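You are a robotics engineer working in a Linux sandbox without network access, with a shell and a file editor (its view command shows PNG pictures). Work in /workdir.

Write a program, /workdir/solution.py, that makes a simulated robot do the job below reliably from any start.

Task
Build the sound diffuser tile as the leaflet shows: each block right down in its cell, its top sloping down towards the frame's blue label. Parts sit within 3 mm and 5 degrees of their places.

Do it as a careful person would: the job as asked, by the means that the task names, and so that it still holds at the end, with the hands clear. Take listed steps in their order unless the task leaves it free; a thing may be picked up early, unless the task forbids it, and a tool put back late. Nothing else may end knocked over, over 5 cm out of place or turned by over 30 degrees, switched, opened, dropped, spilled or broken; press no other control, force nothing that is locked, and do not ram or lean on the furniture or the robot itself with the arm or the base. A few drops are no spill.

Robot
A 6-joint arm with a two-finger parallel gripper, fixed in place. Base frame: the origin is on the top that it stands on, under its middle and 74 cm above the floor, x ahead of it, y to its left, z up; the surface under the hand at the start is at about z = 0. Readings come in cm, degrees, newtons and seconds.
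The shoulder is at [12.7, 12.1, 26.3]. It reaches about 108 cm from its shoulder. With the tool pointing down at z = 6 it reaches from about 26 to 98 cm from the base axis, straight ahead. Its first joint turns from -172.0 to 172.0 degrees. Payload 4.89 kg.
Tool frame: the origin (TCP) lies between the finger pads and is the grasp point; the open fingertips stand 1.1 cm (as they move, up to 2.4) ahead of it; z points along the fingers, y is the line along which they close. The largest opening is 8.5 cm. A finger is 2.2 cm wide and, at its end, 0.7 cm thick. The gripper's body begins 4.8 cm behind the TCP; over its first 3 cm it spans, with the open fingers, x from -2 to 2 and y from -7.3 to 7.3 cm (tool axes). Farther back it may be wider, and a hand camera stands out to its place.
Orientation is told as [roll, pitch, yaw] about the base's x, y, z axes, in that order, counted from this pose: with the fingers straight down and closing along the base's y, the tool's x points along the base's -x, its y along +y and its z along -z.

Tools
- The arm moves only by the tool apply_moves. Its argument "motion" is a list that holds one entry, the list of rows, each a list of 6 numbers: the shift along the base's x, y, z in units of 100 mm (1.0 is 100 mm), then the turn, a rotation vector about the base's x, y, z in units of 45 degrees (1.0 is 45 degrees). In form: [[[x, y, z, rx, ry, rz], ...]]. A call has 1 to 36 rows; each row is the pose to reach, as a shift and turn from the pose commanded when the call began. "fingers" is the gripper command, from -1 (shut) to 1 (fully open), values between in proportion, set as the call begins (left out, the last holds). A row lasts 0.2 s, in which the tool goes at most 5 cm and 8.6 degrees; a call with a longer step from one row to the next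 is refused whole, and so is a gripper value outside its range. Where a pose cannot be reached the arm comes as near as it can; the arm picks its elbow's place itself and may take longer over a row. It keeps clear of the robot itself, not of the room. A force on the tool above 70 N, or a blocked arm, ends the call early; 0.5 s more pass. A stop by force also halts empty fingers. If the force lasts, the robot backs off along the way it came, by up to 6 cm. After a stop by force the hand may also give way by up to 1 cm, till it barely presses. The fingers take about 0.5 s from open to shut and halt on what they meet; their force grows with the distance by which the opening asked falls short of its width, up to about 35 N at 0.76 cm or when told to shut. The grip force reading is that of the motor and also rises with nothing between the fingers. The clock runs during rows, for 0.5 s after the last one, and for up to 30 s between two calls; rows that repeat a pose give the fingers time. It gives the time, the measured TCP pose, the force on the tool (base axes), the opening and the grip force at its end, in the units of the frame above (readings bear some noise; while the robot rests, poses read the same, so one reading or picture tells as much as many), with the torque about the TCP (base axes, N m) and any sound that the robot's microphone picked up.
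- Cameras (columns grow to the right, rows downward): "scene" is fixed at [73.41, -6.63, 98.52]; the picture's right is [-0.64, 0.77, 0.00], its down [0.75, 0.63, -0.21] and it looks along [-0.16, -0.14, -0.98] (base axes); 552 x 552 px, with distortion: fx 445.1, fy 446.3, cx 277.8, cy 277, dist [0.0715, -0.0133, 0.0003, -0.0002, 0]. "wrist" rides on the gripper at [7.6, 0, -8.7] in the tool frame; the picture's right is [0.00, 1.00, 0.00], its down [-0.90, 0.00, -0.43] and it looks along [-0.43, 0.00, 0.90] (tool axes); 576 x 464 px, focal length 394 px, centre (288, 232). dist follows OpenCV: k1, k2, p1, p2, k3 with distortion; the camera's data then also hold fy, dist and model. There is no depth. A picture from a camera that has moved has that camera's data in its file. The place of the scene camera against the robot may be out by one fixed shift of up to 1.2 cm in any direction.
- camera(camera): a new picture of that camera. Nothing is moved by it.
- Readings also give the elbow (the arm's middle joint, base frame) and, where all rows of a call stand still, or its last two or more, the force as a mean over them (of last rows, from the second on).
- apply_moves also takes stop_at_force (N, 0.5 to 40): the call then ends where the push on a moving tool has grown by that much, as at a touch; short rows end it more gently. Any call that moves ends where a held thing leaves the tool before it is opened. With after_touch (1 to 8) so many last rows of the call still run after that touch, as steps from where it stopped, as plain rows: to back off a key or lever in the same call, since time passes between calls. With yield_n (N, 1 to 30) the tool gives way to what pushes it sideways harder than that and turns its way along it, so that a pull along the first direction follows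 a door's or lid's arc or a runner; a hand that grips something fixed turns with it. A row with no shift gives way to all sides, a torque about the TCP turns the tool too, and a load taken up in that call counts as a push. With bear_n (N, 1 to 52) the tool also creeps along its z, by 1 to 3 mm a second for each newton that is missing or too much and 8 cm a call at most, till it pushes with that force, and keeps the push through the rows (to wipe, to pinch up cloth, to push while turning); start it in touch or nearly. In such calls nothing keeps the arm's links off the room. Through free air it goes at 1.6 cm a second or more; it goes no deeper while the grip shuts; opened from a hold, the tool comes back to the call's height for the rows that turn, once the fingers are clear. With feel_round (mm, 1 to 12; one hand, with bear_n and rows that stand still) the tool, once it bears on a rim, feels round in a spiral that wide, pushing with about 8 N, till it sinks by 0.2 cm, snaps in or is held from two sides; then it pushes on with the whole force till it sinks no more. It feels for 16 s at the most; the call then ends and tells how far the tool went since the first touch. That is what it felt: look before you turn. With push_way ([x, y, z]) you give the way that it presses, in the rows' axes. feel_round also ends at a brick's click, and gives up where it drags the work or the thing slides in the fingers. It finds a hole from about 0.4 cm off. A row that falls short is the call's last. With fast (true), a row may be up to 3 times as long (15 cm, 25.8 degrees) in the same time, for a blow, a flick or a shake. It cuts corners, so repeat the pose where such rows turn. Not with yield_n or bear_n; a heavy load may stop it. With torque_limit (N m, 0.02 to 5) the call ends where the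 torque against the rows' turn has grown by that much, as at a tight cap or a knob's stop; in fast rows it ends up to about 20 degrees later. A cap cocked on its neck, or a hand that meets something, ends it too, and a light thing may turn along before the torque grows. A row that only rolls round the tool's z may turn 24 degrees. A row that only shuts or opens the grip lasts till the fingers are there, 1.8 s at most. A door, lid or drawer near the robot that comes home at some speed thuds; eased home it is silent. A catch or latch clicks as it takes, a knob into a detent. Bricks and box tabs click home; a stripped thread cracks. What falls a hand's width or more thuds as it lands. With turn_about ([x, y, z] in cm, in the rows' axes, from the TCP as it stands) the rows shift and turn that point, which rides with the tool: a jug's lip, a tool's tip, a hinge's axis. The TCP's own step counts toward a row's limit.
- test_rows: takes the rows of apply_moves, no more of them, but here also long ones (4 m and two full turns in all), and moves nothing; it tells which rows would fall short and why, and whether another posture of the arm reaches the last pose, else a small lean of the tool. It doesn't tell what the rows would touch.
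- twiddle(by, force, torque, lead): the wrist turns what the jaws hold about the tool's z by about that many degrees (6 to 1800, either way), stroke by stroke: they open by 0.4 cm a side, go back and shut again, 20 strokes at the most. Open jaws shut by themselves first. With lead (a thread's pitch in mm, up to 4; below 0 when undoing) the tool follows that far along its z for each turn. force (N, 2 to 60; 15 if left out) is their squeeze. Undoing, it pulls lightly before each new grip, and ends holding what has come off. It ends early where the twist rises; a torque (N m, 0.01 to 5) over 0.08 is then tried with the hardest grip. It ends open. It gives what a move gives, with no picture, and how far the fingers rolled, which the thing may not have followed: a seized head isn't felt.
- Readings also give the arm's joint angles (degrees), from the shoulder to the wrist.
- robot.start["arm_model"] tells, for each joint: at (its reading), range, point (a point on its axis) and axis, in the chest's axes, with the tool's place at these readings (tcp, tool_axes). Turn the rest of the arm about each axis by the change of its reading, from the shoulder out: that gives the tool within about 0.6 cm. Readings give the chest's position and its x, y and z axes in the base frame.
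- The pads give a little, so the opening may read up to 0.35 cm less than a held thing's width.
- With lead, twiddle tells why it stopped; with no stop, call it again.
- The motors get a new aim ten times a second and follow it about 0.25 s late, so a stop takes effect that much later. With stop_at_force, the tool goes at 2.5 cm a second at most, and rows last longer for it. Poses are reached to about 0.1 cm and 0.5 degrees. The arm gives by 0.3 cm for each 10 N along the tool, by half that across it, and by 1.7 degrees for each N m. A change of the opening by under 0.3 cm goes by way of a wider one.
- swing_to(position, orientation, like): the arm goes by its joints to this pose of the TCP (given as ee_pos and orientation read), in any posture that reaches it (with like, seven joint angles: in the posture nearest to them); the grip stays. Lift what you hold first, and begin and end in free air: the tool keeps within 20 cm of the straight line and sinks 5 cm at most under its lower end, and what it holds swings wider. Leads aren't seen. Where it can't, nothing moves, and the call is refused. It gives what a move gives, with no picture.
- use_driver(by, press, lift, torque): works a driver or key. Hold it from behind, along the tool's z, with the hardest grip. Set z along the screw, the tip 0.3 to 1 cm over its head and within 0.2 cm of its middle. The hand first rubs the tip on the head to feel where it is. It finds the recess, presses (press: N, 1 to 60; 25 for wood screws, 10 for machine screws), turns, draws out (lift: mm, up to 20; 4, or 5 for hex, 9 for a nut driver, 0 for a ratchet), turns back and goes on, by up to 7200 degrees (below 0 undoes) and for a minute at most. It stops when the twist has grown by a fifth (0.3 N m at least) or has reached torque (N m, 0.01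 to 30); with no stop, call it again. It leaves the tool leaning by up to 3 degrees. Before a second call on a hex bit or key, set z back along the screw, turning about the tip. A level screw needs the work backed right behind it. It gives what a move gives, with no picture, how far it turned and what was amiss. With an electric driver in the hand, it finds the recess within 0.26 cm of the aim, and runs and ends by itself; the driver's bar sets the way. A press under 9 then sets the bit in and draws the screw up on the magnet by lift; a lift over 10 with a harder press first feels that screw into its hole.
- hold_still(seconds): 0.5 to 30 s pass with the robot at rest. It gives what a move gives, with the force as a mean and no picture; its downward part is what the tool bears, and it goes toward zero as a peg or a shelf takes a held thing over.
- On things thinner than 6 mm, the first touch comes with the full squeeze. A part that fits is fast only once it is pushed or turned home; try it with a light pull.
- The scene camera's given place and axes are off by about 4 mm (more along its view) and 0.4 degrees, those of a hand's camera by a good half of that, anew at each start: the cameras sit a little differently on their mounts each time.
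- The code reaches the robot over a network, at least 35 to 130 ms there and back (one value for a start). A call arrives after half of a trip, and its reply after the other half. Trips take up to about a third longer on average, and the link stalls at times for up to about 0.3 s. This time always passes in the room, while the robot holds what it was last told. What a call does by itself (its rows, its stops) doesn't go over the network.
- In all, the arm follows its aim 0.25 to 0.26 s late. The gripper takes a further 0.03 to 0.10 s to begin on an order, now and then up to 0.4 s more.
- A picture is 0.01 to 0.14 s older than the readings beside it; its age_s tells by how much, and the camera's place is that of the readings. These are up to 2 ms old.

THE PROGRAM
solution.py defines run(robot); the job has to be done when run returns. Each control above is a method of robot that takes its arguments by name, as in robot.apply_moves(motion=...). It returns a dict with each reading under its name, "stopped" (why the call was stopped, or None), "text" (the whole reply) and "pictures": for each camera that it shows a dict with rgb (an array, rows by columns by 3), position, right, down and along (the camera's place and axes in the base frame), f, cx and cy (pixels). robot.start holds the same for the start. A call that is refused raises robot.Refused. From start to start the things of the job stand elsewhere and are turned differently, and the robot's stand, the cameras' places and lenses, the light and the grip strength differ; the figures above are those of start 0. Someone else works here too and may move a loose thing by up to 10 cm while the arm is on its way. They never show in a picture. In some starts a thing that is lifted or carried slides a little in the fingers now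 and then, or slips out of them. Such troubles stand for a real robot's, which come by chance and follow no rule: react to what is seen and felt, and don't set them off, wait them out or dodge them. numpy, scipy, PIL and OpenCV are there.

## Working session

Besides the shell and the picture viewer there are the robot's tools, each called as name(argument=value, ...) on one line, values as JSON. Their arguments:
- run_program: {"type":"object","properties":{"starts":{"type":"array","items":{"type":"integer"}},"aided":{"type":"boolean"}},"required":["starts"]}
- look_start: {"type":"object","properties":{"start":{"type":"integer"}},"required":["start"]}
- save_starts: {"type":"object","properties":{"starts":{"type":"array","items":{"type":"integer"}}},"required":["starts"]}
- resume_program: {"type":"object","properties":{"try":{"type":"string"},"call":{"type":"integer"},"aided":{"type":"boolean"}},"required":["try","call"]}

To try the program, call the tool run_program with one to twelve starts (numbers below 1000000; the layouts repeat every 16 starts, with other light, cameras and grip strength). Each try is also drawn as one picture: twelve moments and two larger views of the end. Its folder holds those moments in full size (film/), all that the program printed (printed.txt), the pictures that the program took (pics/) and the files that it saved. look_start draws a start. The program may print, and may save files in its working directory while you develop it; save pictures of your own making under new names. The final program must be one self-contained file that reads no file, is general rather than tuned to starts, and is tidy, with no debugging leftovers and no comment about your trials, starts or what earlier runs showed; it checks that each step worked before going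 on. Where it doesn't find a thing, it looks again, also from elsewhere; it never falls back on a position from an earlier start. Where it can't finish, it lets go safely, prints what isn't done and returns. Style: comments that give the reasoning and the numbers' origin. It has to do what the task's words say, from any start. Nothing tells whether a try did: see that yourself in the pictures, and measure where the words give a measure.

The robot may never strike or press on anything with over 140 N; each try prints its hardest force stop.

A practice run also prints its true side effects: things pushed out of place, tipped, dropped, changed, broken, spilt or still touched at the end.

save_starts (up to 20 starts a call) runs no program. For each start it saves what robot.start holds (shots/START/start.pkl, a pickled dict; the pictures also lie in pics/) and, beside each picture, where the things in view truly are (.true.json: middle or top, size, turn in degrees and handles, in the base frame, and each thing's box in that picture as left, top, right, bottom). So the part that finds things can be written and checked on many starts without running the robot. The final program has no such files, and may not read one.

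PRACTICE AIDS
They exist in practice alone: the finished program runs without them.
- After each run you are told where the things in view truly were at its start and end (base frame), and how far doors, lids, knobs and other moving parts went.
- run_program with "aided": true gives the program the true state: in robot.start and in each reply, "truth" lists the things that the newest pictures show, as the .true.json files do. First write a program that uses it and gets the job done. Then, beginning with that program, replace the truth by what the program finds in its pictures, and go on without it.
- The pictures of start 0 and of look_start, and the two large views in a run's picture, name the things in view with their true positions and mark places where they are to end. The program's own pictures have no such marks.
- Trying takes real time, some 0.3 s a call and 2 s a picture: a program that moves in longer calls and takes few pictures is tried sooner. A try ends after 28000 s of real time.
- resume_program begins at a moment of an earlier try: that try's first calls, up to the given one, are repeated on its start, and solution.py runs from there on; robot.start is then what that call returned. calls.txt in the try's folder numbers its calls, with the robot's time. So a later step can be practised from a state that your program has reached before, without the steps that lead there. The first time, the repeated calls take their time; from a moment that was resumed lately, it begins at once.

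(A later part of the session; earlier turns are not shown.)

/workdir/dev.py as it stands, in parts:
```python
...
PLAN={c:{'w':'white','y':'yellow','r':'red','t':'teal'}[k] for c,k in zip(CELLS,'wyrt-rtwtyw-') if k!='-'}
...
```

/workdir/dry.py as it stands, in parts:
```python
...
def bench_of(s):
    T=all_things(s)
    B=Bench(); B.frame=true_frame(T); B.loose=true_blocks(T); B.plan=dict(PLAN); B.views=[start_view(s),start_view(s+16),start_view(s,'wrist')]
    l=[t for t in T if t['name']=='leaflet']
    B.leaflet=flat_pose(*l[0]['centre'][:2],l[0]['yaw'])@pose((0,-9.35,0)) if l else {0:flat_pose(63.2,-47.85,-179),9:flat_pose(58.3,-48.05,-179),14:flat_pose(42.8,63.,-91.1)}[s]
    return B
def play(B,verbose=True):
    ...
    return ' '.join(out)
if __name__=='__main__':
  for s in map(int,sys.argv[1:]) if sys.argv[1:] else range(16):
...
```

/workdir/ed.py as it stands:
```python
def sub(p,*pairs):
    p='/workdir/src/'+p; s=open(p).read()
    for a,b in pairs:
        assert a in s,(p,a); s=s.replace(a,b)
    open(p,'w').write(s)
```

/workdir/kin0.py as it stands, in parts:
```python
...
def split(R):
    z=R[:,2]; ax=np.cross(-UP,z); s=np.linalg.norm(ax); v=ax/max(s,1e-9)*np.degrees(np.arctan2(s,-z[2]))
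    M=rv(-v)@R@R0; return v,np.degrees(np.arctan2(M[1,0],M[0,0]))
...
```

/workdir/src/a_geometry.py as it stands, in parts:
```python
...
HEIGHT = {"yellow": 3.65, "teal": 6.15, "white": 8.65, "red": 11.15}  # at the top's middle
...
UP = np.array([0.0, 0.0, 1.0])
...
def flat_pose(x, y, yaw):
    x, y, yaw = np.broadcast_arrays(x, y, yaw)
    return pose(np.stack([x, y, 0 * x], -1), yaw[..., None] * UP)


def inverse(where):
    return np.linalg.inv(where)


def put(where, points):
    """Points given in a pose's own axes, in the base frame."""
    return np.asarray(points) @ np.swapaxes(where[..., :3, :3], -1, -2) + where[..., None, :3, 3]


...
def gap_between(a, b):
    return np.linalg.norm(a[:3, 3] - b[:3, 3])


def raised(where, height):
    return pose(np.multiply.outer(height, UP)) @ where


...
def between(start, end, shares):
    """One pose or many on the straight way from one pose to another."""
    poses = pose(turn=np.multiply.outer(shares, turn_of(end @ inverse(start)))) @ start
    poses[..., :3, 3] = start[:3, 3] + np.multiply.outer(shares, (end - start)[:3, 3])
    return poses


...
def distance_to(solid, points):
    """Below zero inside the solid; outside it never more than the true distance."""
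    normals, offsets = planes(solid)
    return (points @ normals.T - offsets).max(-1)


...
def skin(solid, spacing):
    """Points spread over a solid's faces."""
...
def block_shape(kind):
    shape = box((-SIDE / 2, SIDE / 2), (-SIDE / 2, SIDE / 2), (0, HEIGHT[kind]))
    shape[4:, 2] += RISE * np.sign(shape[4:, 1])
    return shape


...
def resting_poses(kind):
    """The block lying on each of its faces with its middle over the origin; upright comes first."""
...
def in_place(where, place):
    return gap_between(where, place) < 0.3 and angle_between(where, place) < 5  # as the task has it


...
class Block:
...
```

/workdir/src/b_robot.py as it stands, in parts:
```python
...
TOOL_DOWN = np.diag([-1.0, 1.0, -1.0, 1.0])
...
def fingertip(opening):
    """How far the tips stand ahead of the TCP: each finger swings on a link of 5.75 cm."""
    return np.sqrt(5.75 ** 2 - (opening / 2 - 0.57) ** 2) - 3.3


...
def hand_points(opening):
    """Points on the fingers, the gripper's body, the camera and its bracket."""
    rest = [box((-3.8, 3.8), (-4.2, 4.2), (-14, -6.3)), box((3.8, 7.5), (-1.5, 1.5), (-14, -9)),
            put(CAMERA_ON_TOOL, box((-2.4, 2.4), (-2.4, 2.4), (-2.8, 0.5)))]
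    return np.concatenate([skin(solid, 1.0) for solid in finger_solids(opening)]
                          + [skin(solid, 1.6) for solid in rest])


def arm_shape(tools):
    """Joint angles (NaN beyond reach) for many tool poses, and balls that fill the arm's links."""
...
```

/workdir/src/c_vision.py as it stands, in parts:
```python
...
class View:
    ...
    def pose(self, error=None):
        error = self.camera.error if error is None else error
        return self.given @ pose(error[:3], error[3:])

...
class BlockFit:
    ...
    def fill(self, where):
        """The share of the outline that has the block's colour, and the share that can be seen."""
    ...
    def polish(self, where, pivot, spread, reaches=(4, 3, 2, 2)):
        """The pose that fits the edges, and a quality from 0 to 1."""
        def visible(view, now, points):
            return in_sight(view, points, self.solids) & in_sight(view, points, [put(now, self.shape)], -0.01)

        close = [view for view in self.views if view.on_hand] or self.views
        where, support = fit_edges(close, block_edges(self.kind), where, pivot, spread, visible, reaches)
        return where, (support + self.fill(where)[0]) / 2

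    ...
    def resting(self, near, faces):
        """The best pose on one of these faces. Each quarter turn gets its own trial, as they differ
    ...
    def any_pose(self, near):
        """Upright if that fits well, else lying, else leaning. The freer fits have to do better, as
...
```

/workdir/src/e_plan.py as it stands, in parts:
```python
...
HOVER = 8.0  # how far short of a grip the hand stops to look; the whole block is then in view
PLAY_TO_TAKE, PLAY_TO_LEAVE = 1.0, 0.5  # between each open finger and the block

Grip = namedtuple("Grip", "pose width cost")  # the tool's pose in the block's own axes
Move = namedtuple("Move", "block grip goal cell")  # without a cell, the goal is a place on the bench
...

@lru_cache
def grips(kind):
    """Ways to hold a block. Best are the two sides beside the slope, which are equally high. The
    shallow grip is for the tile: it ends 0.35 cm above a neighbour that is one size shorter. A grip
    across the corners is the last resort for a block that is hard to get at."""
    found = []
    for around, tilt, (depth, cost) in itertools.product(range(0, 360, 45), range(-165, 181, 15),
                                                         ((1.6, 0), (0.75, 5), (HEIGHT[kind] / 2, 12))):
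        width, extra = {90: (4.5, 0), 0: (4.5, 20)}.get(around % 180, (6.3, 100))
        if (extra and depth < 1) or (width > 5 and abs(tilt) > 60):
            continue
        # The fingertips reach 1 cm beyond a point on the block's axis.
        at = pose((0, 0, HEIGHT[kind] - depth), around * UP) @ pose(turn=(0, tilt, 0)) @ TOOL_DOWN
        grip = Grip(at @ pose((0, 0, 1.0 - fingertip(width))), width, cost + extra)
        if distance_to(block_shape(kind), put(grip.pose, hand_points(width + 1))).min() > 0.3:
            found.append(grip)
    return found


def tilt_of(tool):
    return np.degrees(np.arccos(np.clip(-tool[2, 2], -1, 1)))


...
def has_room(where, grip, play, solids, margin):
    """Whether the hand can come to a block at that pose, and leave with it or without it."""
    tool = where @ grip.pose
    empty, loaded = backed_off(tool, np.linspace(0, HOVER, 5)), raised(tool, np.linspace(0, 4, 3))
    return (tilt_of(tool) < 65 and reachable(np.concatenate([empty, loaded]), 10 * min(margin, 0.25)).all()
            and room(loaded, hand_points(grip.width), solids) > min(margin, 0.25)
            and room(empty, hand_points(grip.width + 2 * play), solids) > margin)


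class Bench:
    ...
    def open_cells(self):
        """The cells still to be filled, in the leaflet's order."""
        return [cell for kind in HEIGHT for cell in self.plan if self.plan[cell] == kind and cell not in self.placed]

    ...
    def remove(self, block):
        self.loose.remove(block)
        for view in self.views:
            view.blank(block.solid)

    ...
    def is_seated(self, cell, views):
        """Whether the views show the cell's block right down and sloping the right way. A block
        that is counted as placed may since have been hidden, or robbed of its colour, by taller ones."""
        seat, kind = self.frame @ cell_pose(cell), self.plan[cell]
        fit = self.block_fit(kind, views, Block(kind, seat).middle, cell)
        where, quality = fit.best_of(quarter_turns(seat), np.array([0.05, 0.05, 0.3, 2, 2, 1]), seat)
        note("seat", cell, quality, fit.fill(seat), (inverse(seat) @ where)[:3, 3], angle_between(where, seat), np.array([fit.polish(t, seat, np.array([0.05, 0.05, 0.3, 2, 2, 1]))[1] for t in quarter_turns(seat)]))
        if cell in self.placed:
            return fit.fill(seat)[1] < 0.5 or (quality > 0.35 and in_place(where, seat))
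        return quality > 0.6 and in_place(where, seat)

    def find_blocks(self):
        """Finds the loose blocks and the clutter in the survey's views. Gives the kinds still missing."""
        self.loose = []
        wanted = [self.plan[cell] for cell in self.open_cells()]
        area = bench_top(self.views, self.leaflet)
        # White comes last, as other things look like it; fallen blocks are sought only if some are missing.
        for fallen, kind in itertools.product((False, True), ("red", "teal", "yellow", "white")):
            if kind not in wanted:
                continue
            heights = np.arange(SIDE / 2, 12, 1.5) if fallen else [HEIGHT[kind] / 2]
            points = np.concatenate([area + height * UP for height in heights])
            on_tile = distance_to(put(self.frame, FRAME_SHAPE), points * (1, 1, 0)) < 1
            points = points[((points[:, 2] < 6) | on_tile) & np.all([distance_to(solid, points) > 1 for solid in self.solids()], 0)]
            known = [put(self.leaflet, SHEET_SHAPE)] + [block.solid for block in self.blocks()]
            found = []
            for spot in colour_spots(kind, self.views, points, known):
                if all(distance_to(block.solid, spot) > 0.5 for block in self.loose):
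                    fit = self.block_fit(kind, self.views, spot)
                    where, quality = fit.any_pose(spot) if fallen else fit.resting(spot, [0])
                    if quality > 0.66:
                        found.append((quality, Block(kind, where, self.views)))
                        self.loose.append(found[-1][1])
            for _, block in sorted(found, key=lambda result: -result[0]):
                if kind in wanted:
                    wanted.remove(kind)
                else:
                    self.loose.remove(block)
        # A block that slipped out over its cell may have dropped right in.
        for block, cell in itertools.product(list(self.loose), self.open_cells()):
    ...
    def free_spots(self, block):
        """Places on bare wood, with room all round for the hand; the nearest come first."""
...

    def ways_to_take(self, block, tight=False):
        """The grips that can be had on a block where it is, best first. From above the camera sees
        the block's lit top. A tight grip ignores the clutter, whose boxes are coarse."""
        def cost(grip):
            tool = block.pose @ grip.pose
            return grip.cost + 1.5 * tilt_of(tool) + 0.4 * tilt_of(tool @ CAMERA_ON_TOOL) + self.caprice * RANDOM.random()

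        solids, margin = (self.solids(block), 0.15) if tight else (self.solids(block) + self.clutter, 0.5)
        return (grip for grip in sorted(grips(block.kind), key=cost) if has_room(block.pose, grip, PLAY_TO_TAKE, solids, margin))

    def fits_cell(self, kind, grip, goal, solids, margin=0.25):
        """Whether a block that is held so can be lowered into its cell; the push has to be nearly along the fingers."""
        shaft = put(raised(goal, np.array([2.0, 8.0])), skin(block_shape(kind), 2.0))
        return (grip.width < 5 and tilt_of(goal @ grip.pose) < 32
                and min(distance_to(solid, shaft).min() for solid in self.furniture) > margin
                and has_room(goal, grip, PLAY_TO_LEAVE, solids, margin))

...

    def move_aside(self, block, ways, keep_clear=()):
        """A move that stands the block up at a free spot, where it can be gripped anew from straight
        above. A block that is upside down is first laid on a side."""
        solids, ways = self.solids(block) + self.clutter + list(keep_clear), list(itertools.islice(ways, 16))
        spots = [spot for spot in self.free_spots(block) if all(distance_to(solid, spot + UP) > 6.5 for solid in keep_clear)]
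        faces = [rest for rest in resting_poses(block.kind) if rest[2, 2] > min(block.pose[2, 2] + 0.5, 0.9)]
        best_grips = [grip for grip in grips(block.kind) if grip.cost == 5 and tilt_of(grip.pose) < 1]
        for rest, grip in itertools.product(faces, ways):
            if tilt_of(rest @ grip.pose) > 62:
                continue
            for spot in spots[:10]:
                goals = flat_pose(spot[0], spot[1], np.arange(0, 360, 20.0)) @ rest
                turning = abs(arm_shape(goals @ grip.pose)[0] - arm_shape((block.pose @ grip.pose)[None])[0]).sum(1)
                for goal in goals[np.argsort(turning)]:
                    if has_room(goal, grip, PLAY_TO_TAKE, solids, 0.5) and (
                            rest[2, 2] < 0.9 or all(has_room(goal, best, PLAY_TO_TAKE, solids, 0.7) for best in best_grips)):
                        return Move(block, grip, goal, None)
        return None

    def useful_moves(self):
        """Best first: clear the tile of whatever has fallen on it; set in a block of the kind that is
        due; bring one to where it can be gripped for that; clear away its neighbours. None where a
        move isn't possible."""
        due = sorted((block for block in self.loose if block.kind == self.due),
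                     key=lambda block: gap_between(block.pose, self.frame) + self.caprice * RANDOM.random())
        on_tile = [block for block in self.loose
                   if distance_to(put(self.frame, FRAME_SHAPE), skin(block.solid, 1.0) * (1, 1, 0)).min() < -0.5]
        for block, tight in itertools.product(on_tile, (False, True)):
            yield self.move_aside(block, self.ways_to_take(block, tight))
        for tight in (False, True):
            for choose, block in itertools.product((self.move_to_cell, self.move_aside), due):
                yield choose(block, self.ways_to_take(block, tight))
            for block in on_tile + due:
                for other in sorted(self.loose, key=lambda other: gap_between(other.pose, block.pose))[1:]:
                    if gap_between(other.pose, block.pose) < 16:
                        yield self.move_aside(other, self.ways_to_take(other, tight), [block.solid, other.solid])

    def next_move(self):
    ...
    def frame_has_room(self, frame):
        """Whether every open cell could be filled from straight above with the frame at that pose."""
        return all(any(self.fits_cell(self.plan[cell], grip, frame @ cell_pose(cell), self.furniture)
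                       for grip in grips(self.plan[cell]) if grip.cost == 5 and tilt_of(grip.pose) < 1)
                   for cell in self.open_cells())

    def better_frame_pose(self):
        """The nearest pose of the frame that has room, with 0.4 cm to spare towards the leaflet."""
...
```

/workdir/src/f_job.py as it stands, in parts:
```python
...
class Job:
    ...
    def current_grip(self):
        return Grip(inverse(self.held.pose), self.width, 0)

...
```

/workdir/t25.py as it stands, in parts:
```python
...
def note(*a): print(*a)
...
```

View /workdir/v/a.png

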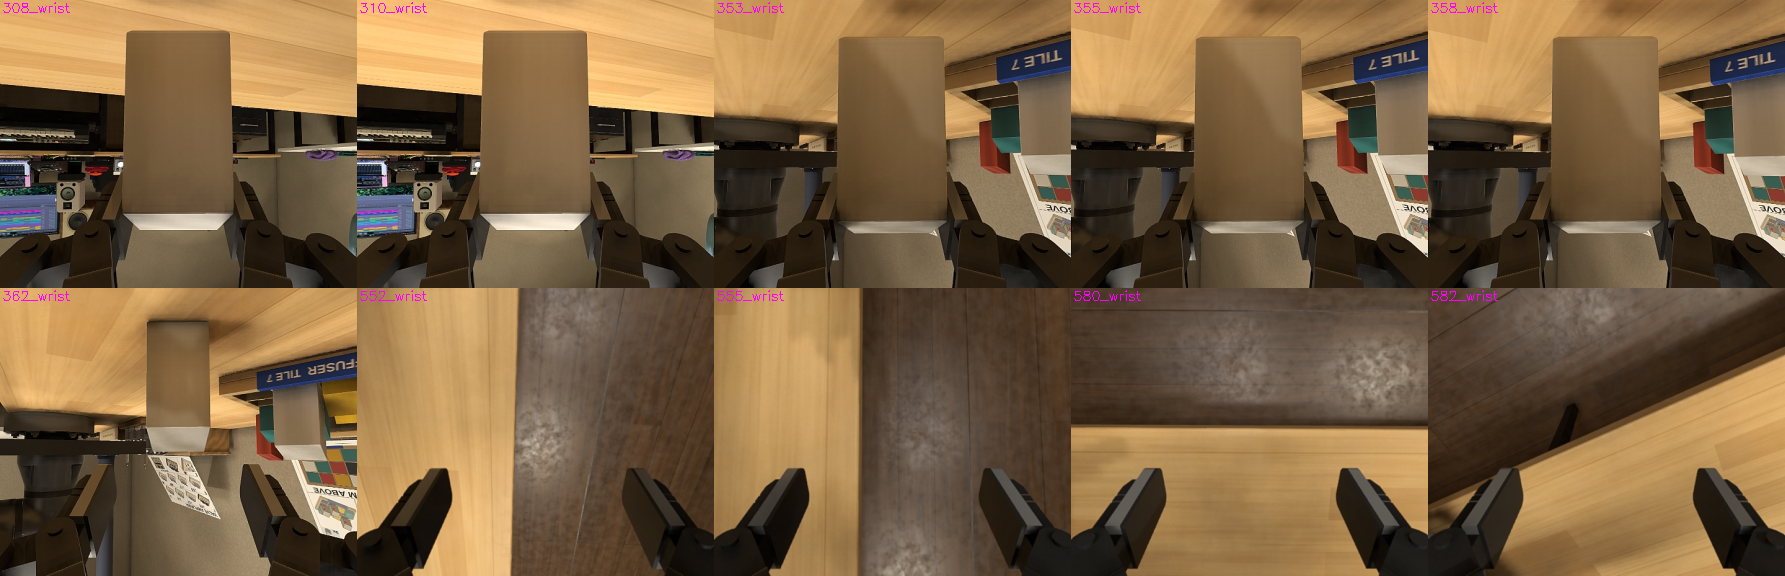

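```bash
cd /workdir && python - <<'E'
from ed import sub
s=open('/workdir/src/e_plan.py').read()
a=s.index('    def move_aside('); b=s.index('    def useful_moves(')
s=s[:a]+'''    def move_aside(self, block, ways, keep_clear=()):
        """A move that stands the block up at a free spot, where it can be gripped anew from straight
        above. Failing that, a fallen block is laid on a side, so that the next move can stand it up."""
        solids, ways = self.solids(block) + self.clutter + list(keep_clear), list(ways)
        spots = [spot for spot in self.free_spots(block) if all(distance_to(solid, spot + UP) > 6.5 for solid in keep_clear)]
        upright, _, *sides = resting_poses(block.kind)
        for rest in [upright] + sides * bool(block.pose[2, 2] < 0.9):
            if rest is upright:
                enough, next_grips = all, plain_grips(block.kind)
            else:
                enough, next_grips = any, [grip for grip in grips(block.kind) if grip.cost in (0, 20)
                                           and max(tilt_of(grip.pose), tilt_of(rest @ grip.pose)) < 50]
            fitting = [grip for grip in ways if tilt_of(rest @ grip.pose) < MOST_TILT]
            for grip, spot in itertools.product(fitting[:12], spots[:10]):
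                goals = flat_pose(spot[0], spot[1], np.arange(0, 360, 20.0)) @ rest
                turning = abs(arm_shape(goals @ grip.pose)[0] - arm_shape((block.pose @ grip.pose)[None])[0]).sum(1)
                for goal in goals[np.argsort(turning)]:
                    if has_room(goal, grip, PLAY_TO_TAKE, solids, 0.5) and enough(
                            has_room(goal, next_grip, PLAY_TO_TAKE, solids, 0.7) for next_grip in next_grips):
                        return Move(block, grip, goal, None)
        return None

'''+s[b:]
open('/workdir/src/e_plan.py','w').write(s)
sub('e_plan.py',
('''def tilt_of(tool):''','''def plain_grips(kind):
    """The two shallow grips from straight above, which suit every cell."""
    return [grip for grip in grips(kind) if grip.cost == 5 and tilt_of(grip.pose) < 1]


def tilt_of(tool):'''),
('''for grip in grips(self.plan[cell]) if grip.cost == 5 and tilt_of(grip.pose) < 1)''','''for grip in plain_grips(self.plan[cell]))'''),
('tilt_of(tool) < 65 and','tilt_of(tool) < MOST_TILT and'),
('''PLAY_TO_TAKE, PLAY_TO_LEAVE =''','''MOST_TILT = 65  # of the fingers from the vertical; beyond it the wrist comes down among the things
PLAY_TO_TAKE, PLAY_TO_LEAVE ='''),
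('''        shaft = put(raised(goal, np.array([2.0, 8.0])), skin(block_shape(kind), 2.0))''','''        shaft = put(raised(goal, np.array([2.0, 5.0, 8.0])), skin(block_shape(kind), 1.2))'''),
('''for solid in self.furniture) > margin''','''for solid in solids) > margin'''),
('''                    if quality > 0.66:
''','''                    if quality > (0.66 if fallen else 0.76):
'''),
('''        # White comes last, as other things look like it; fallen blocks are sought only if some are missing.
''','''        # White comes last, as other things look like it. Fallen blocks are sought, and poor fits
        # taken, only if some are missing.
'''),
('''        if cell in self.placed:
            return fit.fill(seat)[1] < 0.5 or (quality > 0.35 and in_place(where, seat))
        return quality > 0.6 and in_place(where, seat)''','''        return (quality > 0.6 and in_place(where, seat)) or (cell in self.placed and fit.fill(seat)[1] < 0.6)'''),
('''may since have been hidden, or robbed of its colour, by taller ones."""''','''stays so where taller ones hide it."""'''),
('''                    where, quality = fit.any_pose(spot) if fallen else fit.resting(spot, [0])
''','''                    where, quality = fit.any_pose(spot) if fallen else fit.resting(spot, [0])
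                    note("   cand", kind, fallen, Block(kind, where).middle, where[2, 2], quality, fit.fill(where))
'''))
sub('c_vision.py',
('''        return where, (support + self.fill(where)[0]) / 2''','''        # In shade, a pale block takes the colour of the wood; then its edges have to speak for it.
        return where, max((support + self.fill(where)[0]) / 2, 0.8 * support)'''))
E
cat > t30.py <<'E'
exec(open('dry.py').read().split("if __name__")[0])
R=np.random.default_rng(int(sys.argv[1])); n=0; T=[]
for s in range(16):
    for i in range(6):
        B=bench_of(s)
        if not B.frame_has_room(B.frame): B.frame=B.better_frame_pose()
        k=R.integers(0,10); order=B.open_cells(); 
        for c in order[:k]:
            B.placed[c]=PLAN[c]; l=[b for b in B.loose if b.kind==PLAN[c]]
            if l: B.loose.remove(l[0])
        l=[b for b in B.loose if b.kind==B.due]
        if not l: continue
        b=l[0]; face=R.integers(1,6)
        for _ in range(100):
            mid=between(b.pose,B.frame,R.uniform(0,.8))[:2,3]+R.normal(size=2)*5
            p=flat_pose(*mid,R.uniform(0,360))@resting_poses(b.kind)[face]
            if min(distance_to(x,skin(put(p,block_shape(b.kind)),1.)).min() for x in B.solids(b))>0.1: break
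        b.pose=p; t=time.time(); want=len(B.placed)+len(B.loose); r=play(B); n+=1; T.append(time.time()-t)
        if len(B.placed)<min(want,10) and s!=11 or 'NOROUTE' in r or r.count('>')>4: print(s,k,b.kind,face,mid.round(),put(inverse(B.leaflet),[np.r_[mid,0]])[0][:2].round(),r,f'{T[-1]:.0f}s',flush=True)
print(n,np.sort(T)[-5:])
E
python t30.py 0 > /tmp/a.txt & python t30.py 1 > /tmp/b.txt; wait; cat /tmp/a.txt /tmp/b.txt
```

```text
0 0 yellow 2 [ 76. -28.] [-13. -20.] y T> no yellow block can be gripped 3s
1 7 white 5 [ 71. -40.] [-13.  -8.] no white block can be gripped 1s
1 1 yellow 3 [ 48. -22.] [ 10. -27.] T> T> T> no yellow block can be gripped 6s
1 4 teal 3 [ 45. -29.] [ 13. -20.] W> R> no teal block can be gripped 4s
2 5 white 5 [ 70. -39.] [-12.  -9.] w w no white block can be gripped 2s
4 5 white 3 [ 41. -26.] [-16.  -7.] w#20 w R> no white block can be gripped 3s
5 0 yellow 4 [ 69. -27.] [-11. -21.] y W> W> no yellow block can be gripped 5s
7 4 teal 1 [ 57. -39.] [12. -8.] R> no teal block can be gripped 3s
8 8 red 1 [ 37. -43.] [10. -5.] r no red block can be gripped 2s
14 8 red 1 [39. 30.] [34. -3.] NOROUTE r#20/30 R>#12/24 r/60 1s
96 [4.58 4.67 5.82 6.08 6.64]
0 4 teal 4 [ 47. -41.] [16. -8.] no teal block can be gripped 1s
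0 4 teal 3 [ 45. -41.] [18. -7.] no teal block can be gripped 1s
1 5 white 3 [ 72. -28.] [-15. -20.] w w no white block can be gripped 1s
1 4 teal 1 [ 43. -33.] [ 15. -15.] R> W> T>#32/36 T>#20/30 t w w w r R>#20/30 r 8s
2 5 white 2 [ 71. -34.] [-13. -14.] w w no white block can be gripped 2s
3 3 teal 4 [ 30. -55.] [-11. -26.] t/15 W> W> W> W> W> W> W> W> W> W> W> W> W> W> W> W> W> W> W> W> W> W> W> W> 44s
3 5 white 4 [ 23. -69.] [-16. -10.] w W>#100/60 w R> no white block can be gripped 5s
4 7 white 3 [ 41. -26.] [-16.  -7.] no white block can be gripped 1s
5 9 red 3 [ 88. -48.] [-30.  -0.] no red block can be gripped 1s
5 9 red 2 [ 94. -45.] [-36.  -3.] no red block can be gripped 1s
9 7 white 5 [ 84. -44.] [-26.  -4.] R>/15 no white block can be gripped 2s
12 2 teal 2 [ 64. -25.] [-11. -23.] t t W> no teal block can be gripped 3s
96 [ 5.74  6.12  7.11  7.98 43.59]
```

```bash
cd /workdir && python - <<'E'
from ed import sub
s=open('/workdir/src/e_plan.py').read()
a=s.index('@lru_cache\ndef grips('); b=s.index('def plain_grips(')
s=s[:a]+'''@lru_cache
def grips(kind):
    """Ways to hold a block. Best are the two sides beside the slope, which are equally high. A grip
    across the corners is the last resort for a block that is hard to get at."""
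    height, found = HEIGHT[kind], []
    # A point on the block's axis, how far the fingertips reach beyond it, the tilts for it and a cost.
    holds = ((height - 1.6, 1.0, (0, 180), 0),
             (height - 0.75, 1.0, (0, 180), 5),  # ends 0.35 cm above a neighbour that is one size shorter
             (height / 2, 1.0, (0, 180), 12),
             (0.8, 1.0, (90, 180), 15),  # by the foot, for a block that is upside down
             (height / 2, -0.8, (60, 120), 25))  # above the frame's rim, for a block that lies against it
    for around, tilt, (level, reach, (least, most), cost) in itertools.product(range(0, 360, 45), range(-165, 181, 15), holds):
        width, extra = {90: (4.5, 0), 0: (4.5, 20)}.get(around % 180, (6.3, 100))
        if least <= abs(tilt) <= most and not (extra and cost == 5) and not (width > 5 and abs(tilt) > 60):
            at = pose(level * UP, around * UP) @ pose(turn=(0, tilt, 0)) @ TOOL_DOWN
            grip = Grip(at @ pose((0, 0, reach - fingertip(width))), width, cost + extra)
            if distance_to(block_shape(kind), put(grip.pose, hand_points(width + 1))).min() > 0.3:
                found.append(grip)
    return found


'''+s[b:]
open('/workdir/src/e_plan.py','w').write(s)
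sub('e_plan.py',
('''PLAY_TO_TAKE, PLAY_TO_LEAVE = 1.0, 0.5  # between each open finger and the block
''','''WIDE_PLAY, NARROW_PLAY = 1.0, 0.5  # between each open finger and the block
'''),
('''Grip = namedtuple("Grip", "pose width cost")''','''Grip = namedtuple("Grip", "pose width cost play", defaults=(0, WIDE_PLAY))'''),
('''    def ways_to_take(self, block, tight=False):
        """The grips that can be had on a block where it is, best first. From above the camera sees
        the block's lit top. A tight grip ignores the clutter, whose boxes are coarse."""''',
'''    def ways_to_take(self, block, tight=False, without=()):
        """The grips that can be had on a block where it is, best first. From above the camera sees
        the block's lit top. A tight grip ignores the clutter, whose boxes are coarse."""'''),
('''        solids, margin = (self.solids(block), 0.15) if tight else (self.solids(block) + self.clutter, 0.5)
        return (grip for grip in sorted(grips(block.kind), key=cost) if has_room(block.pose, grip, PLAY_TO_TAKE, solids, margin))
''','''        clutter, play, margin = ([], NARROW_PLAY, 0.15) if tight else (self.clutter, WIDE_PLAY, 0.5)
        solids = self.solids(block, *without) + clutter
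        return (grip._replace(play=play) for grip in sorted(grips(block.kind), key=cost)
                if has_room(block.pose, grip, play, solids, margin))
'''),
('''        for tight in (False, True):
            for choose, block in itertools.product((self.move_to_cell, self.move_aside), due):
                yield choose(block, self.ways_to_take(block, tight))
            for block in on_tile + due:
                for other in sorted(self.loose, key=lambda other: gap_between(other.pose, block.pose))[1:]:
                    if gap_between(other.pose, block.pose) < 16:
                        yield self.move_aside(other, self.ways_to_take(other, tight), [block.solid, other.solid])
''','''        for tight, choose, block in itertools.product((False, True), (self.move_to_cell, self.move_aside), due):
            yield choose(block, self.ways_to_take(block, tight))
        for block in on_tile + due:
            for grip in itertools.islice(self.ways_to_take(block, True, self.loose), 6):
                for other, tight in itertools.product(self.loose, (False, True)):
                    if other is not block and not has_room(block.pose, grip, grip.play, [other.solid], 0.15):
                        yield self.move_aside(other, self.ways_to_take(other, tight), [block.solid, other.solid])
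'''))
import re
for f in ('e_plan.py','f_job.py'):
    p='/workdir/src/'+f; s=open(p).read().replace('PLAY_TO_TAKE','WIDE_PLAY').replace('PLAY_TO_LEAVE','NARROW_PLAY'); open(p,'w').write(s)
sub('f_job.py',('opening=grip.width + 2 * WIDE_PLAY','opening=grip.width + 2 * grip.play'),('Grip(inverse(self.held.pose), self.width, 0)','Grip(inverse(self.held.pose), self.width)'))
E
python t30.py 0 > /tmp/a.txt & python t30.py 1 > /tmp/b.txt; wait; cat /tmp/a.txt /tmp/b.txt
```

```text
1 7 white 5 [ 71. -40.] [-13.  -8.] no white block can be gripped 2s
2 5 white 5 [ 70. -39.] [-12.  -9.] w w no white block can be gripped 2s
14 8 red 1 [39. 30.] [34. -3.] NOROUTE r#20/30 R>#12/24 r/60 2s
96 [5.15 5.17 5.92 6.09 6.19]
3 5 white 4 [ 23. -69.] [-16. -10.] w W>#100/60 w no white block can be gripped 5s
4 1 yellow 2 [ 14. -65.] [ 21. -35.] Y>#25/30 NOROUTE y t t t w w#20 w r r 2s
5 9 red 3 [ 88. -48.] [-30.  -0.] no red block can be gripped 1s
5 9 red 2 [ 94. -45.] [-36.  -3.] no red block can be gripped 1s
96 [5.73 6.48 6.61 6.95 7.68]
```

```bash
cd /workdir && ls && wc -l src/*.py && cat mk.sh dbg.py harness.py drops1.py
```

```text
dbg.py
dev.py
drops1.py
dry.py
ed.py
exp1.py
exp2.py
exp3.py
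exp3b.py
exp_common.py
geo0.py
harness.py
holds.py
kin0.py
lg.sh
lib0.py
mk.sh
mkprobe.py
mont.py
pics
pics_at.py
probe_paths.npy
runs
shots
solution.py
src
src_v1
start0
sv.py
t1.py
t10.py
t11.py
t12.py
t13.py
t14.py
t15.py
t16.py
t17.py
t18.py
t19.py
t2.py
t20.py
t21.py
t22.py
t23.py
t24.py
t25.py
t26.py
t27.py
t28.py
t29.py
t3.py
t30.py
t4.py
t5.py
t6.py
t7.py
t8.py
t9.py
v
  242 src/a_geometry.py
  121 src/b_robot.py
  481 src/c_vision.py
   54 src/d_arm.py
  325 src/e_plan.py
  403 src/f_job.py
 1626 total
#!/bin/bash
# usage: mk.sh [extra files]  -> solution.py
cd /workdir; cat src/[a-y]_*.py "$@" > solution.py


import time as _t
np.set_printoptions(precision=2, suppress=True, linewidth=250, legacy='1.25')
_T0 = _t.time(); _ARM = []
def note(*a):
    with open('log.txt', 'a') as f:
        print(f"{_t.time()-_T0:.0f}s t={_ARM[-1].reply['time'] if _ARM else 0:.0f}", *[f"{x:.2f}" if isinstance(x, (float, np.floating)) else x for x in a], file=f)
_init = Arm.__init__
def _i(self, robot): _init(self, robot); _ARM.append(self)
Arm.__init__ = _i

_take = Job.take
_state = {'n': 0, 'rng': None, 'done': set()}
def _dropping_take(self, block, grip):
    _take(self, block, grip)
    if not self.held: return
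    st, arm, bench = _state, self.arm, self.bench
    if st['rng'] is None: st['rng'] = np.random.default_rng(int(abs(arm.cameras['wrist'].error[0]) * 1e6))
    R, n = st['rng'], len(bench.placed)
    if n not in DROPS or n in st['done']: return
    st['done'].add(n)
    where, height = DROPS[n]
    cell = [c for c in bench.open_cells() if bench.plan[c] == block.kind][0]
    goal = bench.frame @ cell_pose(cell)
    for _ in range(30):
        if where == 'tile': at = goal @ flat_pose(*R.uniform(-1, 1, 3) * (2.5, 2.5, 30))
        else: at = between(self.taken_from, goal, R.uniform(0.1, 0.5))
        at = pose(at[:3, 3] * (1, 1, 0) + height * UP) @ pose(turn=np.r_[R.normal(size=2) * 7, 0]) @ pose(-at[:3, 3]) @ at
        try:
            if room(at @ inverse(self.held.pose), self.hand(), bench.solids()) < 0.5: continue
            self.travel(at @ inverse(self.held.pose)); break
        except Setback: pass
    note("HARNESS drop", block.kind, where, height)
    arm.grip(8.5); arm.grip(0)
    raise Setback("the block slipped out")
Job.take = _dropping_take
DROPS = {0: ('tile', 5), 2: ('bench', 15), 5: ('tile', 15), 8: ('bench', 15)}
```

```bash
cd /workdir && cat src/a_geometry.py src/b_robot.py
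```

```text
"""Builds the sound diffuser tile that the leaflet shows.

The robot finds the leaflet, reads its map, finds the frame and the blocks, and pulls the frame
clear of the leaflet's riser if the hand has no room there. Then it sets the blocks in, in the
leaflet's order (short to tall, which also leaves the fingers room above the neighbours).
Lengths are in cm, angles in degrees, forces in N; a pose is a 4 x 4 matrix in the base frame.
"""
import itertools
from collections import namedtuple
from functools import lru_cache

import cv2
import numpy as np
from scipy.spatial.transform import Rotation

# ---------------------------------------------------------------------------------------------
# Sizes of the things, measured in close pictures of the hand camera.

# A block's origin is the middle of its foot; its top slopes down towards its own -y.
HEIGHT = {"yellow": 3.65, "teal": 6.15, "white": 8.65, "red": 11.15}  # at the top's middle
SIDE = 4.46
RISE = 0.87  # from the top's middle to its high edge

# The frame's origin is the middle of its underside; its label lies on its own -y wall.
COLUMNS, ROWS = 4, 3
PITCH, CELL, WALL = 4.87, 4.62, 1.16
RIM, DIVIDER, FLOOR = 2.6, 2.52, 1.1  # heights of the outer wall, the dividers and the cells' floor
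FRAME_X, FRAME_Y = 10.78, 8.35  # half of its length and width
LABEL_X, LABEL_WIDTH = 5.95, 0.9

# The leaflet's origin is on the bench under the middle of the sheet's lower edge; y runs back.
SHEET_FOOT, SHEET_LEAN = 7.2, np.radians(60)
MAP_MIDDLE, MAP_PITCH = (12.6, 6.3), 3.0  # the "from above" map, along and up the sheet

UP = np.array([0.0, 0.0, 1.0])
RANDOM = np.random.default_rng(0)


class Setback(Exception):
    """A step did not work; the robot looks again and plans anew."""


# ---------------------------------------------------------------------------------------------
# Geometry. Every solid is convex and has eight corners in the order of box().

FACES = np.array([(0, 3, 2, 1), (4, 5, 6, 7), (0, 1, 5, 4), (1, 2, 6, 5), (2, 3, 7, 6), (3, 0, 4, 7)])
EDGES = np.array([(0, 1), (1, 2), (2, 3), (3, 0), (4, 5), (5, 6), (6, 7), (7, 4),
                  (0, 4), (1, 5), (2, 6), (3, 7)])
# +1 where a face runs along an edge, -1 where it runs against it.
FACE_EDGES = np.array([[((a, b) in ring) - ((b, a) in ring) for a, b in EDGES]
                       for ring in (list(zip(face, np.roll(face, -1))) for face in FACES)])


def pose(shift=(0, 0, 0), turn=(0, 0, 0)):
    """One pose or many, from shifts and rotation vectors."""
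    shift, turn = np.broadcast_arrays(np.asarray(shift, float), np.asarray(turn, float))
    result = np.zeros(shift.shape[:-1] + (4, 4))
    turns = Rotation.from_rotvec(turn.reshape(-1, 3).copy(), degrees=True).as_matrix()
    result[..., :3, :3] = turns.reshape(shift.shape[:-1] + (3, 3))
    result[..., :3, 3] = shift
    result[..., 3, 3] = 1
    return result


def pose_of_axes(position, x, y, z):
    result = pose(position)
    result[:3, :3] = Rotation.from_matrix(np.column_stack([x, y, z])).as_matrix()
    return result


def flat_pose(x, y, yaw):
    x, y, yaw = np.broadcast_arrays(x, y, yaw)
    return pose(np.stack([x, y, 0 * x], -1), yaw[..., None] * UP)


def inverse(where):
    return np.linalg.inv(where)


def put(where, points):
    """Points given in a pose's own axes, in the base frame."""
    return np.asarray(points) @ np.swapaxes(where[..., :3, :3], -1, -2) + where[..., None, :3, 3]


def turn_of(where):
    return Rotation.from_matrix(where[..., :3, :3]).as_rotvec(degrees=True)


def yaw_of(where):
    return np.degrees(np.arctan2(where[1, 0], where[0, 0]))


def angle_between(a, b):
    return np.linalg.norm(turn_of(a @ inverse(b)))


def gap_between(a, b):
    return np.linalg.norm(a[:3, 3] - b[:3, 3])


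def raised(where, height):
    return pose(np.multiply.outer(height, UP)) @ where


def varied(where, change, pivot):
    """The pose after a change (shift, turn) that is told in the axes of the pose `pivot`."""
    return pivot @ pose(change[..., :3], change[..., 3:]) @ inverse(pivot) @ where


def between(start, end, shares):
    """One pose or many on the straight way from one pose to another."""
    poses = pose(turn=np.multiply.outer(shares, turn_of(end @ inverse(start)))) @ start
    poses[..., :3, 3] = start[:3, 3] + np.multiply.outer(shares, (end - start)[:3, 3])
    return poses


def unit(vectors):
    return vectors / np.maximum(np.linalg.norm(vectors, axis=-1, keepdims=True), 1e-9)


def lattice(*axes):
    return np.stack(np.meshgrid(*axes, indexing="ij"), -1).reshape(-1, len(axes))


def box(x, y, z):
    ring = ((x[0], y[0]), (x[1], y[0]), (x[1], y[1]), (x[0], y[1]))
    return np.array([(a, b, c) for c in z for a, b in ring], float)


def planes(solid):
    """Outward normals and offsets of a solid's faces."""
    corner = solid[FACES]
    normals = unit(np.cross(corner[:, 2] - corner[:, 0], corner[:, 3] - corner[:, 1]))
    return normals, (normals * corner[:, 0]).sum(1)


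def distance_to(solid, points):
    """Below zero inside the solid; outside it never more than the true distance."""
    normals, offsets = planes(solid)
    return (points @ normals.T - offsets).max(-1)


def hides(solid, points, eye, margin):
    """Which points' lines of sight pass through the solid, grown by the margin."""
    normals, offsets = planes(solid)
    a, b = points @ normals.T - offsets - margin, eye @ normals.T - offsets - margin
    crossing = a / np.where(a == b, 1e-9, a - b)
    enters = np.where(a > 0, np.where(b > 0, 2, crossing), 0).max(1)
    leaves = np.where((a <= 0) & (b > 0), crossing, 1).min(1)
    return enters < leaves


def skin(solid, spacing):
    """Points spread over a solid's faces."""
    points = []
    for a, b, c, d in solid[FACES]:
        s, t = (np.linspace(0, 1, int(np.linalg.norm(side) / spacing) + 2) for side in (b - a, d - a))
        s, t = lattice(s, t).T[..., None]
        points.append((a * (1 - s) + b * s) * (1 - t) + (d * (1 - s) + c * s) * t)
    return np.unique(np.concatenate(points).round(3), axis=0)


def along_lines(starts, ends, spacing=0.4, end_gap=0.4):
    """Points on straight edges, short of their corners, each with its edge's direction."""
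    points, directions = [], []
    for a, b in zip(starts, ends):
        length = np.linalg.norm(b - a)
        steps = np.linspace(end_gap, length - end_gap, int((length - 2 * end_gap) / spacing) + 2)
        points.append(a + steps[:, None] * unit(b - a))
        directions.append(np.tile(unit(b - a), (len(steps), 1)))
    return np.concatenate(points), np.concatenate(directions)


# ---------------------------------------------------------------------------------------------
# The things.

@lru_cache
def block_shape(kind):
    shape = box((-SIDE / 2, SIDE / 2), (-SIDE / 2, SIDE / 2), (0, HEIGHT[kind]))
    shape[4:, 2] += RISE * np.sign(shape[4:, 1])
    return shape


@lru_cache
def resting_poses(kind):
    """The block lying on each of its faces with its middle over the origin; upright comes first."""
    shape, poses = block_shape(kind), []
    for normal in planes(shape)[0]:
        lying = pose(turn=Rotation.align_vectors([-UP], [normal])[0].as_rotvec(degrees=True))
        corners = put(lying, shape)
        poses.append(pose(-np.r_[corners.mean(0)[:2], corners[:, 2].min()]) @ lying)
    return poses


def quarter_turns(where):
    """The poses of a block that differ from this one only by the way it slopes."""
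    return where @ pose(turn=np.outer((0, 90, 180, 270), UP))


def cell_pose(cell):
    """Where a block belongs in the frame. Cells are (row, column) as on the leaflet's map."""
    row, column = cell
    return pose(((column - (COLUMNS - 1) / 2) * PITCH, ((ROWS - 1) / 2 - row) * PITCH, FLOOR))


def in_place(where, place):
    return gap_between(where, place) < 0.3 and angle_between(where, place) < 5  # as the task has it


def on_sheet(along, up):
    return np.array([along, up * np.cos(SHEET_LEAN), SHEET_FOOT + up * np.sin(SHEET_LEAN)])


def on_map(cell):
    x, y = cell_pose(cell)[:2, 3] * MAP_PITCH / PITCH + MAP_MIDDLE
    return x, y


CELLS = list(itertools.product(range(ROWS), range(COLUMNS)))
FRAME_SHAPE = box((-FRAME_X, FRAME_X), (-FRAME_Y, FRAME_Y), (0, RIM))
# The riser juts 1.2 cm out from under the 42 x 30 cm sheet, which may stand 2 degrees askew on it
# (0.8 cm at its ends). The wall is about 19 cm behind the sheet's foot.
RISER_SHAPE = box((-22.5, 22.5), (-2.0, 20), (0, SHEET_FOOT))
SHEET_SHAPE = box((-21, 21), (0, 20), (SHEET_FOOT, on_sheet(0, 30.5)[2]))
SHEET_SHAPE[4:6, 1] = on_sheet(0, 30.5)[1]
WALL_SHAPE = box((-200, 200), (17, 60), (0, 200))
# Other jobs' leaflets stand along the same wall, from about 55 cm to either side.
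NEIGHBOUR_SHAPES = [box(x, (-3, 20), (0, 35)) for x in ((-200, -53), (53, 200))]


class Block:
    def __init__(self, kind, where, views=()):
        self.kind, self.pose = kind, where
        self.views = list(views)  # the pictures that show it where it is now

    @property
    def solid(self):
        return put(self.pose, block_shape(self.kind))

    @property
    def middle(self):
        return self.solid.mean(0)


# ---------------------------------------------------------------------------------------------
# The robot's shape and kinematics. Link lengths are those of robot.start["arm_model"].

SHOULDER = np.array([6.0, 0.0, 26.3])
UPPER_ARM, FOREARM, WRIST_LINK, TOOL_LENGTH = 42.5, 39.2, 10.0, 24.2
UPPER_ARM_ASIDE, FOREARM_ASIDE, WRIST_ASIDE = 13.8, 0.7, 13.4  # from the first joint's axis
# The joints' ranges, less a few degrees. The elbow stays bent and the wrist off its singularities.
JOINT_LOW = np.array([-165, -90, 14, -60, 20, -171])
JOINT_HIGH = np.array([165, 108, 161, 268, 160, 171])
# The robot's own stand, as the scene camera shows it: a plate with a post on one corner.
PLATE = box((-13.3, 14.3), (-22, 12.5), (0, 10.1))
POST, POST_RADIUS = np.array([-9.5, -17.3]), 3.4  # with the 0.8 cm that the arm refuses to enter

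TOOL_DOWN = np.diag([-1.0, 1.0, -1.0, 1.0])
CAMERA_ON_TOOL = pose((7.57, 0, -8.655), (0, -25.5, 0)) @ pose(turn=(0, 0, 90))
FULL_OPENING = 8.5


def fingertip(opening):
    """How far the tips stand ahead of the TCP: each finger swings on a link of 5.75 cm."""
    return np.sqrt(5.75 ** 2 - (opening / 2 - 0.57) ** 2) - 3.3


def finger_solids(opening):
    """Pad, knuckle and linkage of both fingers, in the tool's axes."""
    tip, inner = fingertip(opening), opening / 2
    pad = box((-1.1, 1.1), (inner, inner + 0.8), (tip - 3.8, tip))
    pad[2:4, 1] += 0.7
    knuckle = box((-1.5, 1.5), (inner, inner + 3.1), (tip - 5.6, tip - 3.6))
    knuckle[6:8, 1] -= 1.4
    linkage = box((-2, 2), (0, max(inner + 3.1, 6.6)), (-9.5, tip - 5.6))
    linkage[4:6, 2] = -6.3
    return [put(pose(turn=(0, 0, turn)), part) for part in (pad, knuckle, linkage) for turn in (0, 180)]


@lru_cache
def hand_points(opening):
    """Points on the fingers, the gripper's body, the camera and its bracket."""
    rest = [box((-3.8, 3.8), (-4.2, 4.2), (-14, -6.3)), box((3.8, 7.5), (-1.5, 1.5), (-14, -9)),
            put(CAMERA_ON_TOOL, box((-2.4, 2.4), (-2.4, 2.4), (-2.8, 0.5)))]
    return np.concatenate([skin(solid, 1.0) for solid in finger_solids(opening)]
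                          + [skin(solid, 1.6) for solid in rest])


def arm_shape(tools):
    """Joint angles (NaN beyond reach) for many tool poses, and balls that fill the arm's links."""
    x, z = tools[:, :3, 0], tools[:, :3, 2]
    wrist = tools[:, :3, 3] - TOOL_LENGTH * z - SHOULDER

    def dot(a, b):
        return (a * b).sum(-1, keepdims=True)

    with np.errstate(invalid="ignore"):
        swing = (np.arctan2(wrist[:, 1:2], wrist[:, :1])
                 - np.arcsin(WRIST_ASIDE / np.linalg.norm(wrist[:, :2], axis=1, keepdims=True)))
        ahead = np.hstack([np.cos(swing), np.sin(swing), 0 * swing])
        left = np.cross(UP, ahead)
        pitch = np.arctan2(-dot(z, ahead), -z[:, 2:])
        link = ahead * np.cos(pitch) - UP * np.sin(pitch)
        reach = wrist - WRIST_LINK * link - WRIST_ASIDE * left
        bend = np.arccos((dot(reach, reach) - UPPER_ARM ** 2 - FOREARM ** 2) / (2 * UPPER_ARM * FOREARM))
    lean = (np.arctan2(dot(reach, ahead), reach[:, 2:])
            - np.arctan2(FOREARM * np.sin(bend), UPPER_ARM + FOREARM * np.cos(bend)))
    roll = np.arctan2(dot(np.cross(x, link), z), -dot(link, x))
    joints = np.degrees(np.hstack([swing, lean, bend, lean + bend - pitch,
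                                   np.arccos(dot(z, left).clip(-1, 1)), roll]))

    elbow = UPPER_ARM * (ahead * np.sin(lean) + UP * np.cos(lean))
    fore = unit(reach - elbow)
    # From, to, radius and number of balls: upper arm, forearm, its two housings, wrist and flange.
    links = ((UPPER_ARM_ASIDE * left, elbow + UPPER_ARM_ASIDE * left, 6.5, 9),
             (elbow + FOREARM_ASIDE * left, reach + FOREARM_ASIDE * left, 4.2, 12),
             (elbow, elbow + 10 * fore, 5.2, 3),
             (reach - 5.5 * fore - 2.3 * left, reach + 2.2 * fore - left, 4.6, 3),
             (reach + 2.0 * left, reach + WRIST_ASIDE * left, 5.2, 4),
             (wrist - WRIST_LINK * link, wrist, 5.2, 3),
             (wrist - 2.0 * z, wrist + 10 * z, 5.0, 4))
    balls = np.concatenate([a[:, None] + np.linspace(0, 1, count)[:, None] * (b - a)[:, None]
                            for a, b, _, count in links], axis=1)
    radii = np.concatenate([[radius] * count for _, _, radius, count in links])
    return joints, balls + SHOULDER, radii


def tools_at(joints):
    """The tool's poses at rows of joint angles."""
    swing, lean, bend, wrist, side, roll = np.radians(joints).T[..., None]
    ahead = np.hstack([np.cos(swing), np.sin(swing), 0 * swing])
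    left = np.cross(UP, ahead)

    def tipped(angle):
        return ahead * np.sin(angle) + UP * np.cos(angle)

    link = tipped(lean + bend - wrist + np.pi / 2)
    z = np.cross(left, link) * np.sin(side) + left * np.cos(side)
    x = np.cross(link, z) * np.sin(roll) - link * np.cos(roll)
    tools = pose(SHOULDER + UPPER_ARM * tipped(lean) + FOREARM * tipped(lean + bend) + WRIST_LINK * link
                 + WRIST_ASIDE * left + TOOL_LENGTH * z)
    tools[:, :3, :3] = np.stack([x, np.cross(z, x), z], -1)
    return tools


def reachable(tools, spare=0):
    joints = arm_shape(tools)[0]
    return ((joints > JOINT_LOW + spare) & (joints < JOINT_HIGH - spare)).all(1)


def straight(start, end, step=3.0):
    """Poses along the straight way, without its start; a row may go 5 cm and 8.6 degrees."""
    count = int(max(gap_between(start, end) / step, angle_between(start, end) / 8)) + 1
    return between(start, end, np.linspace(0, 1, count + 1)[1:])


def by_joints(start, end):
    """The way on which all joints turn evenly. It never winds one past its limit."""
    first, last = arm_shape(np.array([start, end]))[0]
    fine = tools_at(np.linspace(first, last, 800))
    rows = np.maximum(np.linalg.norm(np.diff(fine[:, :3, 3], axis=0), axis=1) / 3.5,
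                      np.linalg.norm(turn_of(fine[1:] @ inverse(fine[:-1])), axis=1) / 7.5).cumsum()
    return fine[1 + np.searchsorted(rows, np.linspace(0, rows[-1], int(rows[-1]) + 2)[1:]).clip(0, 798)]
```

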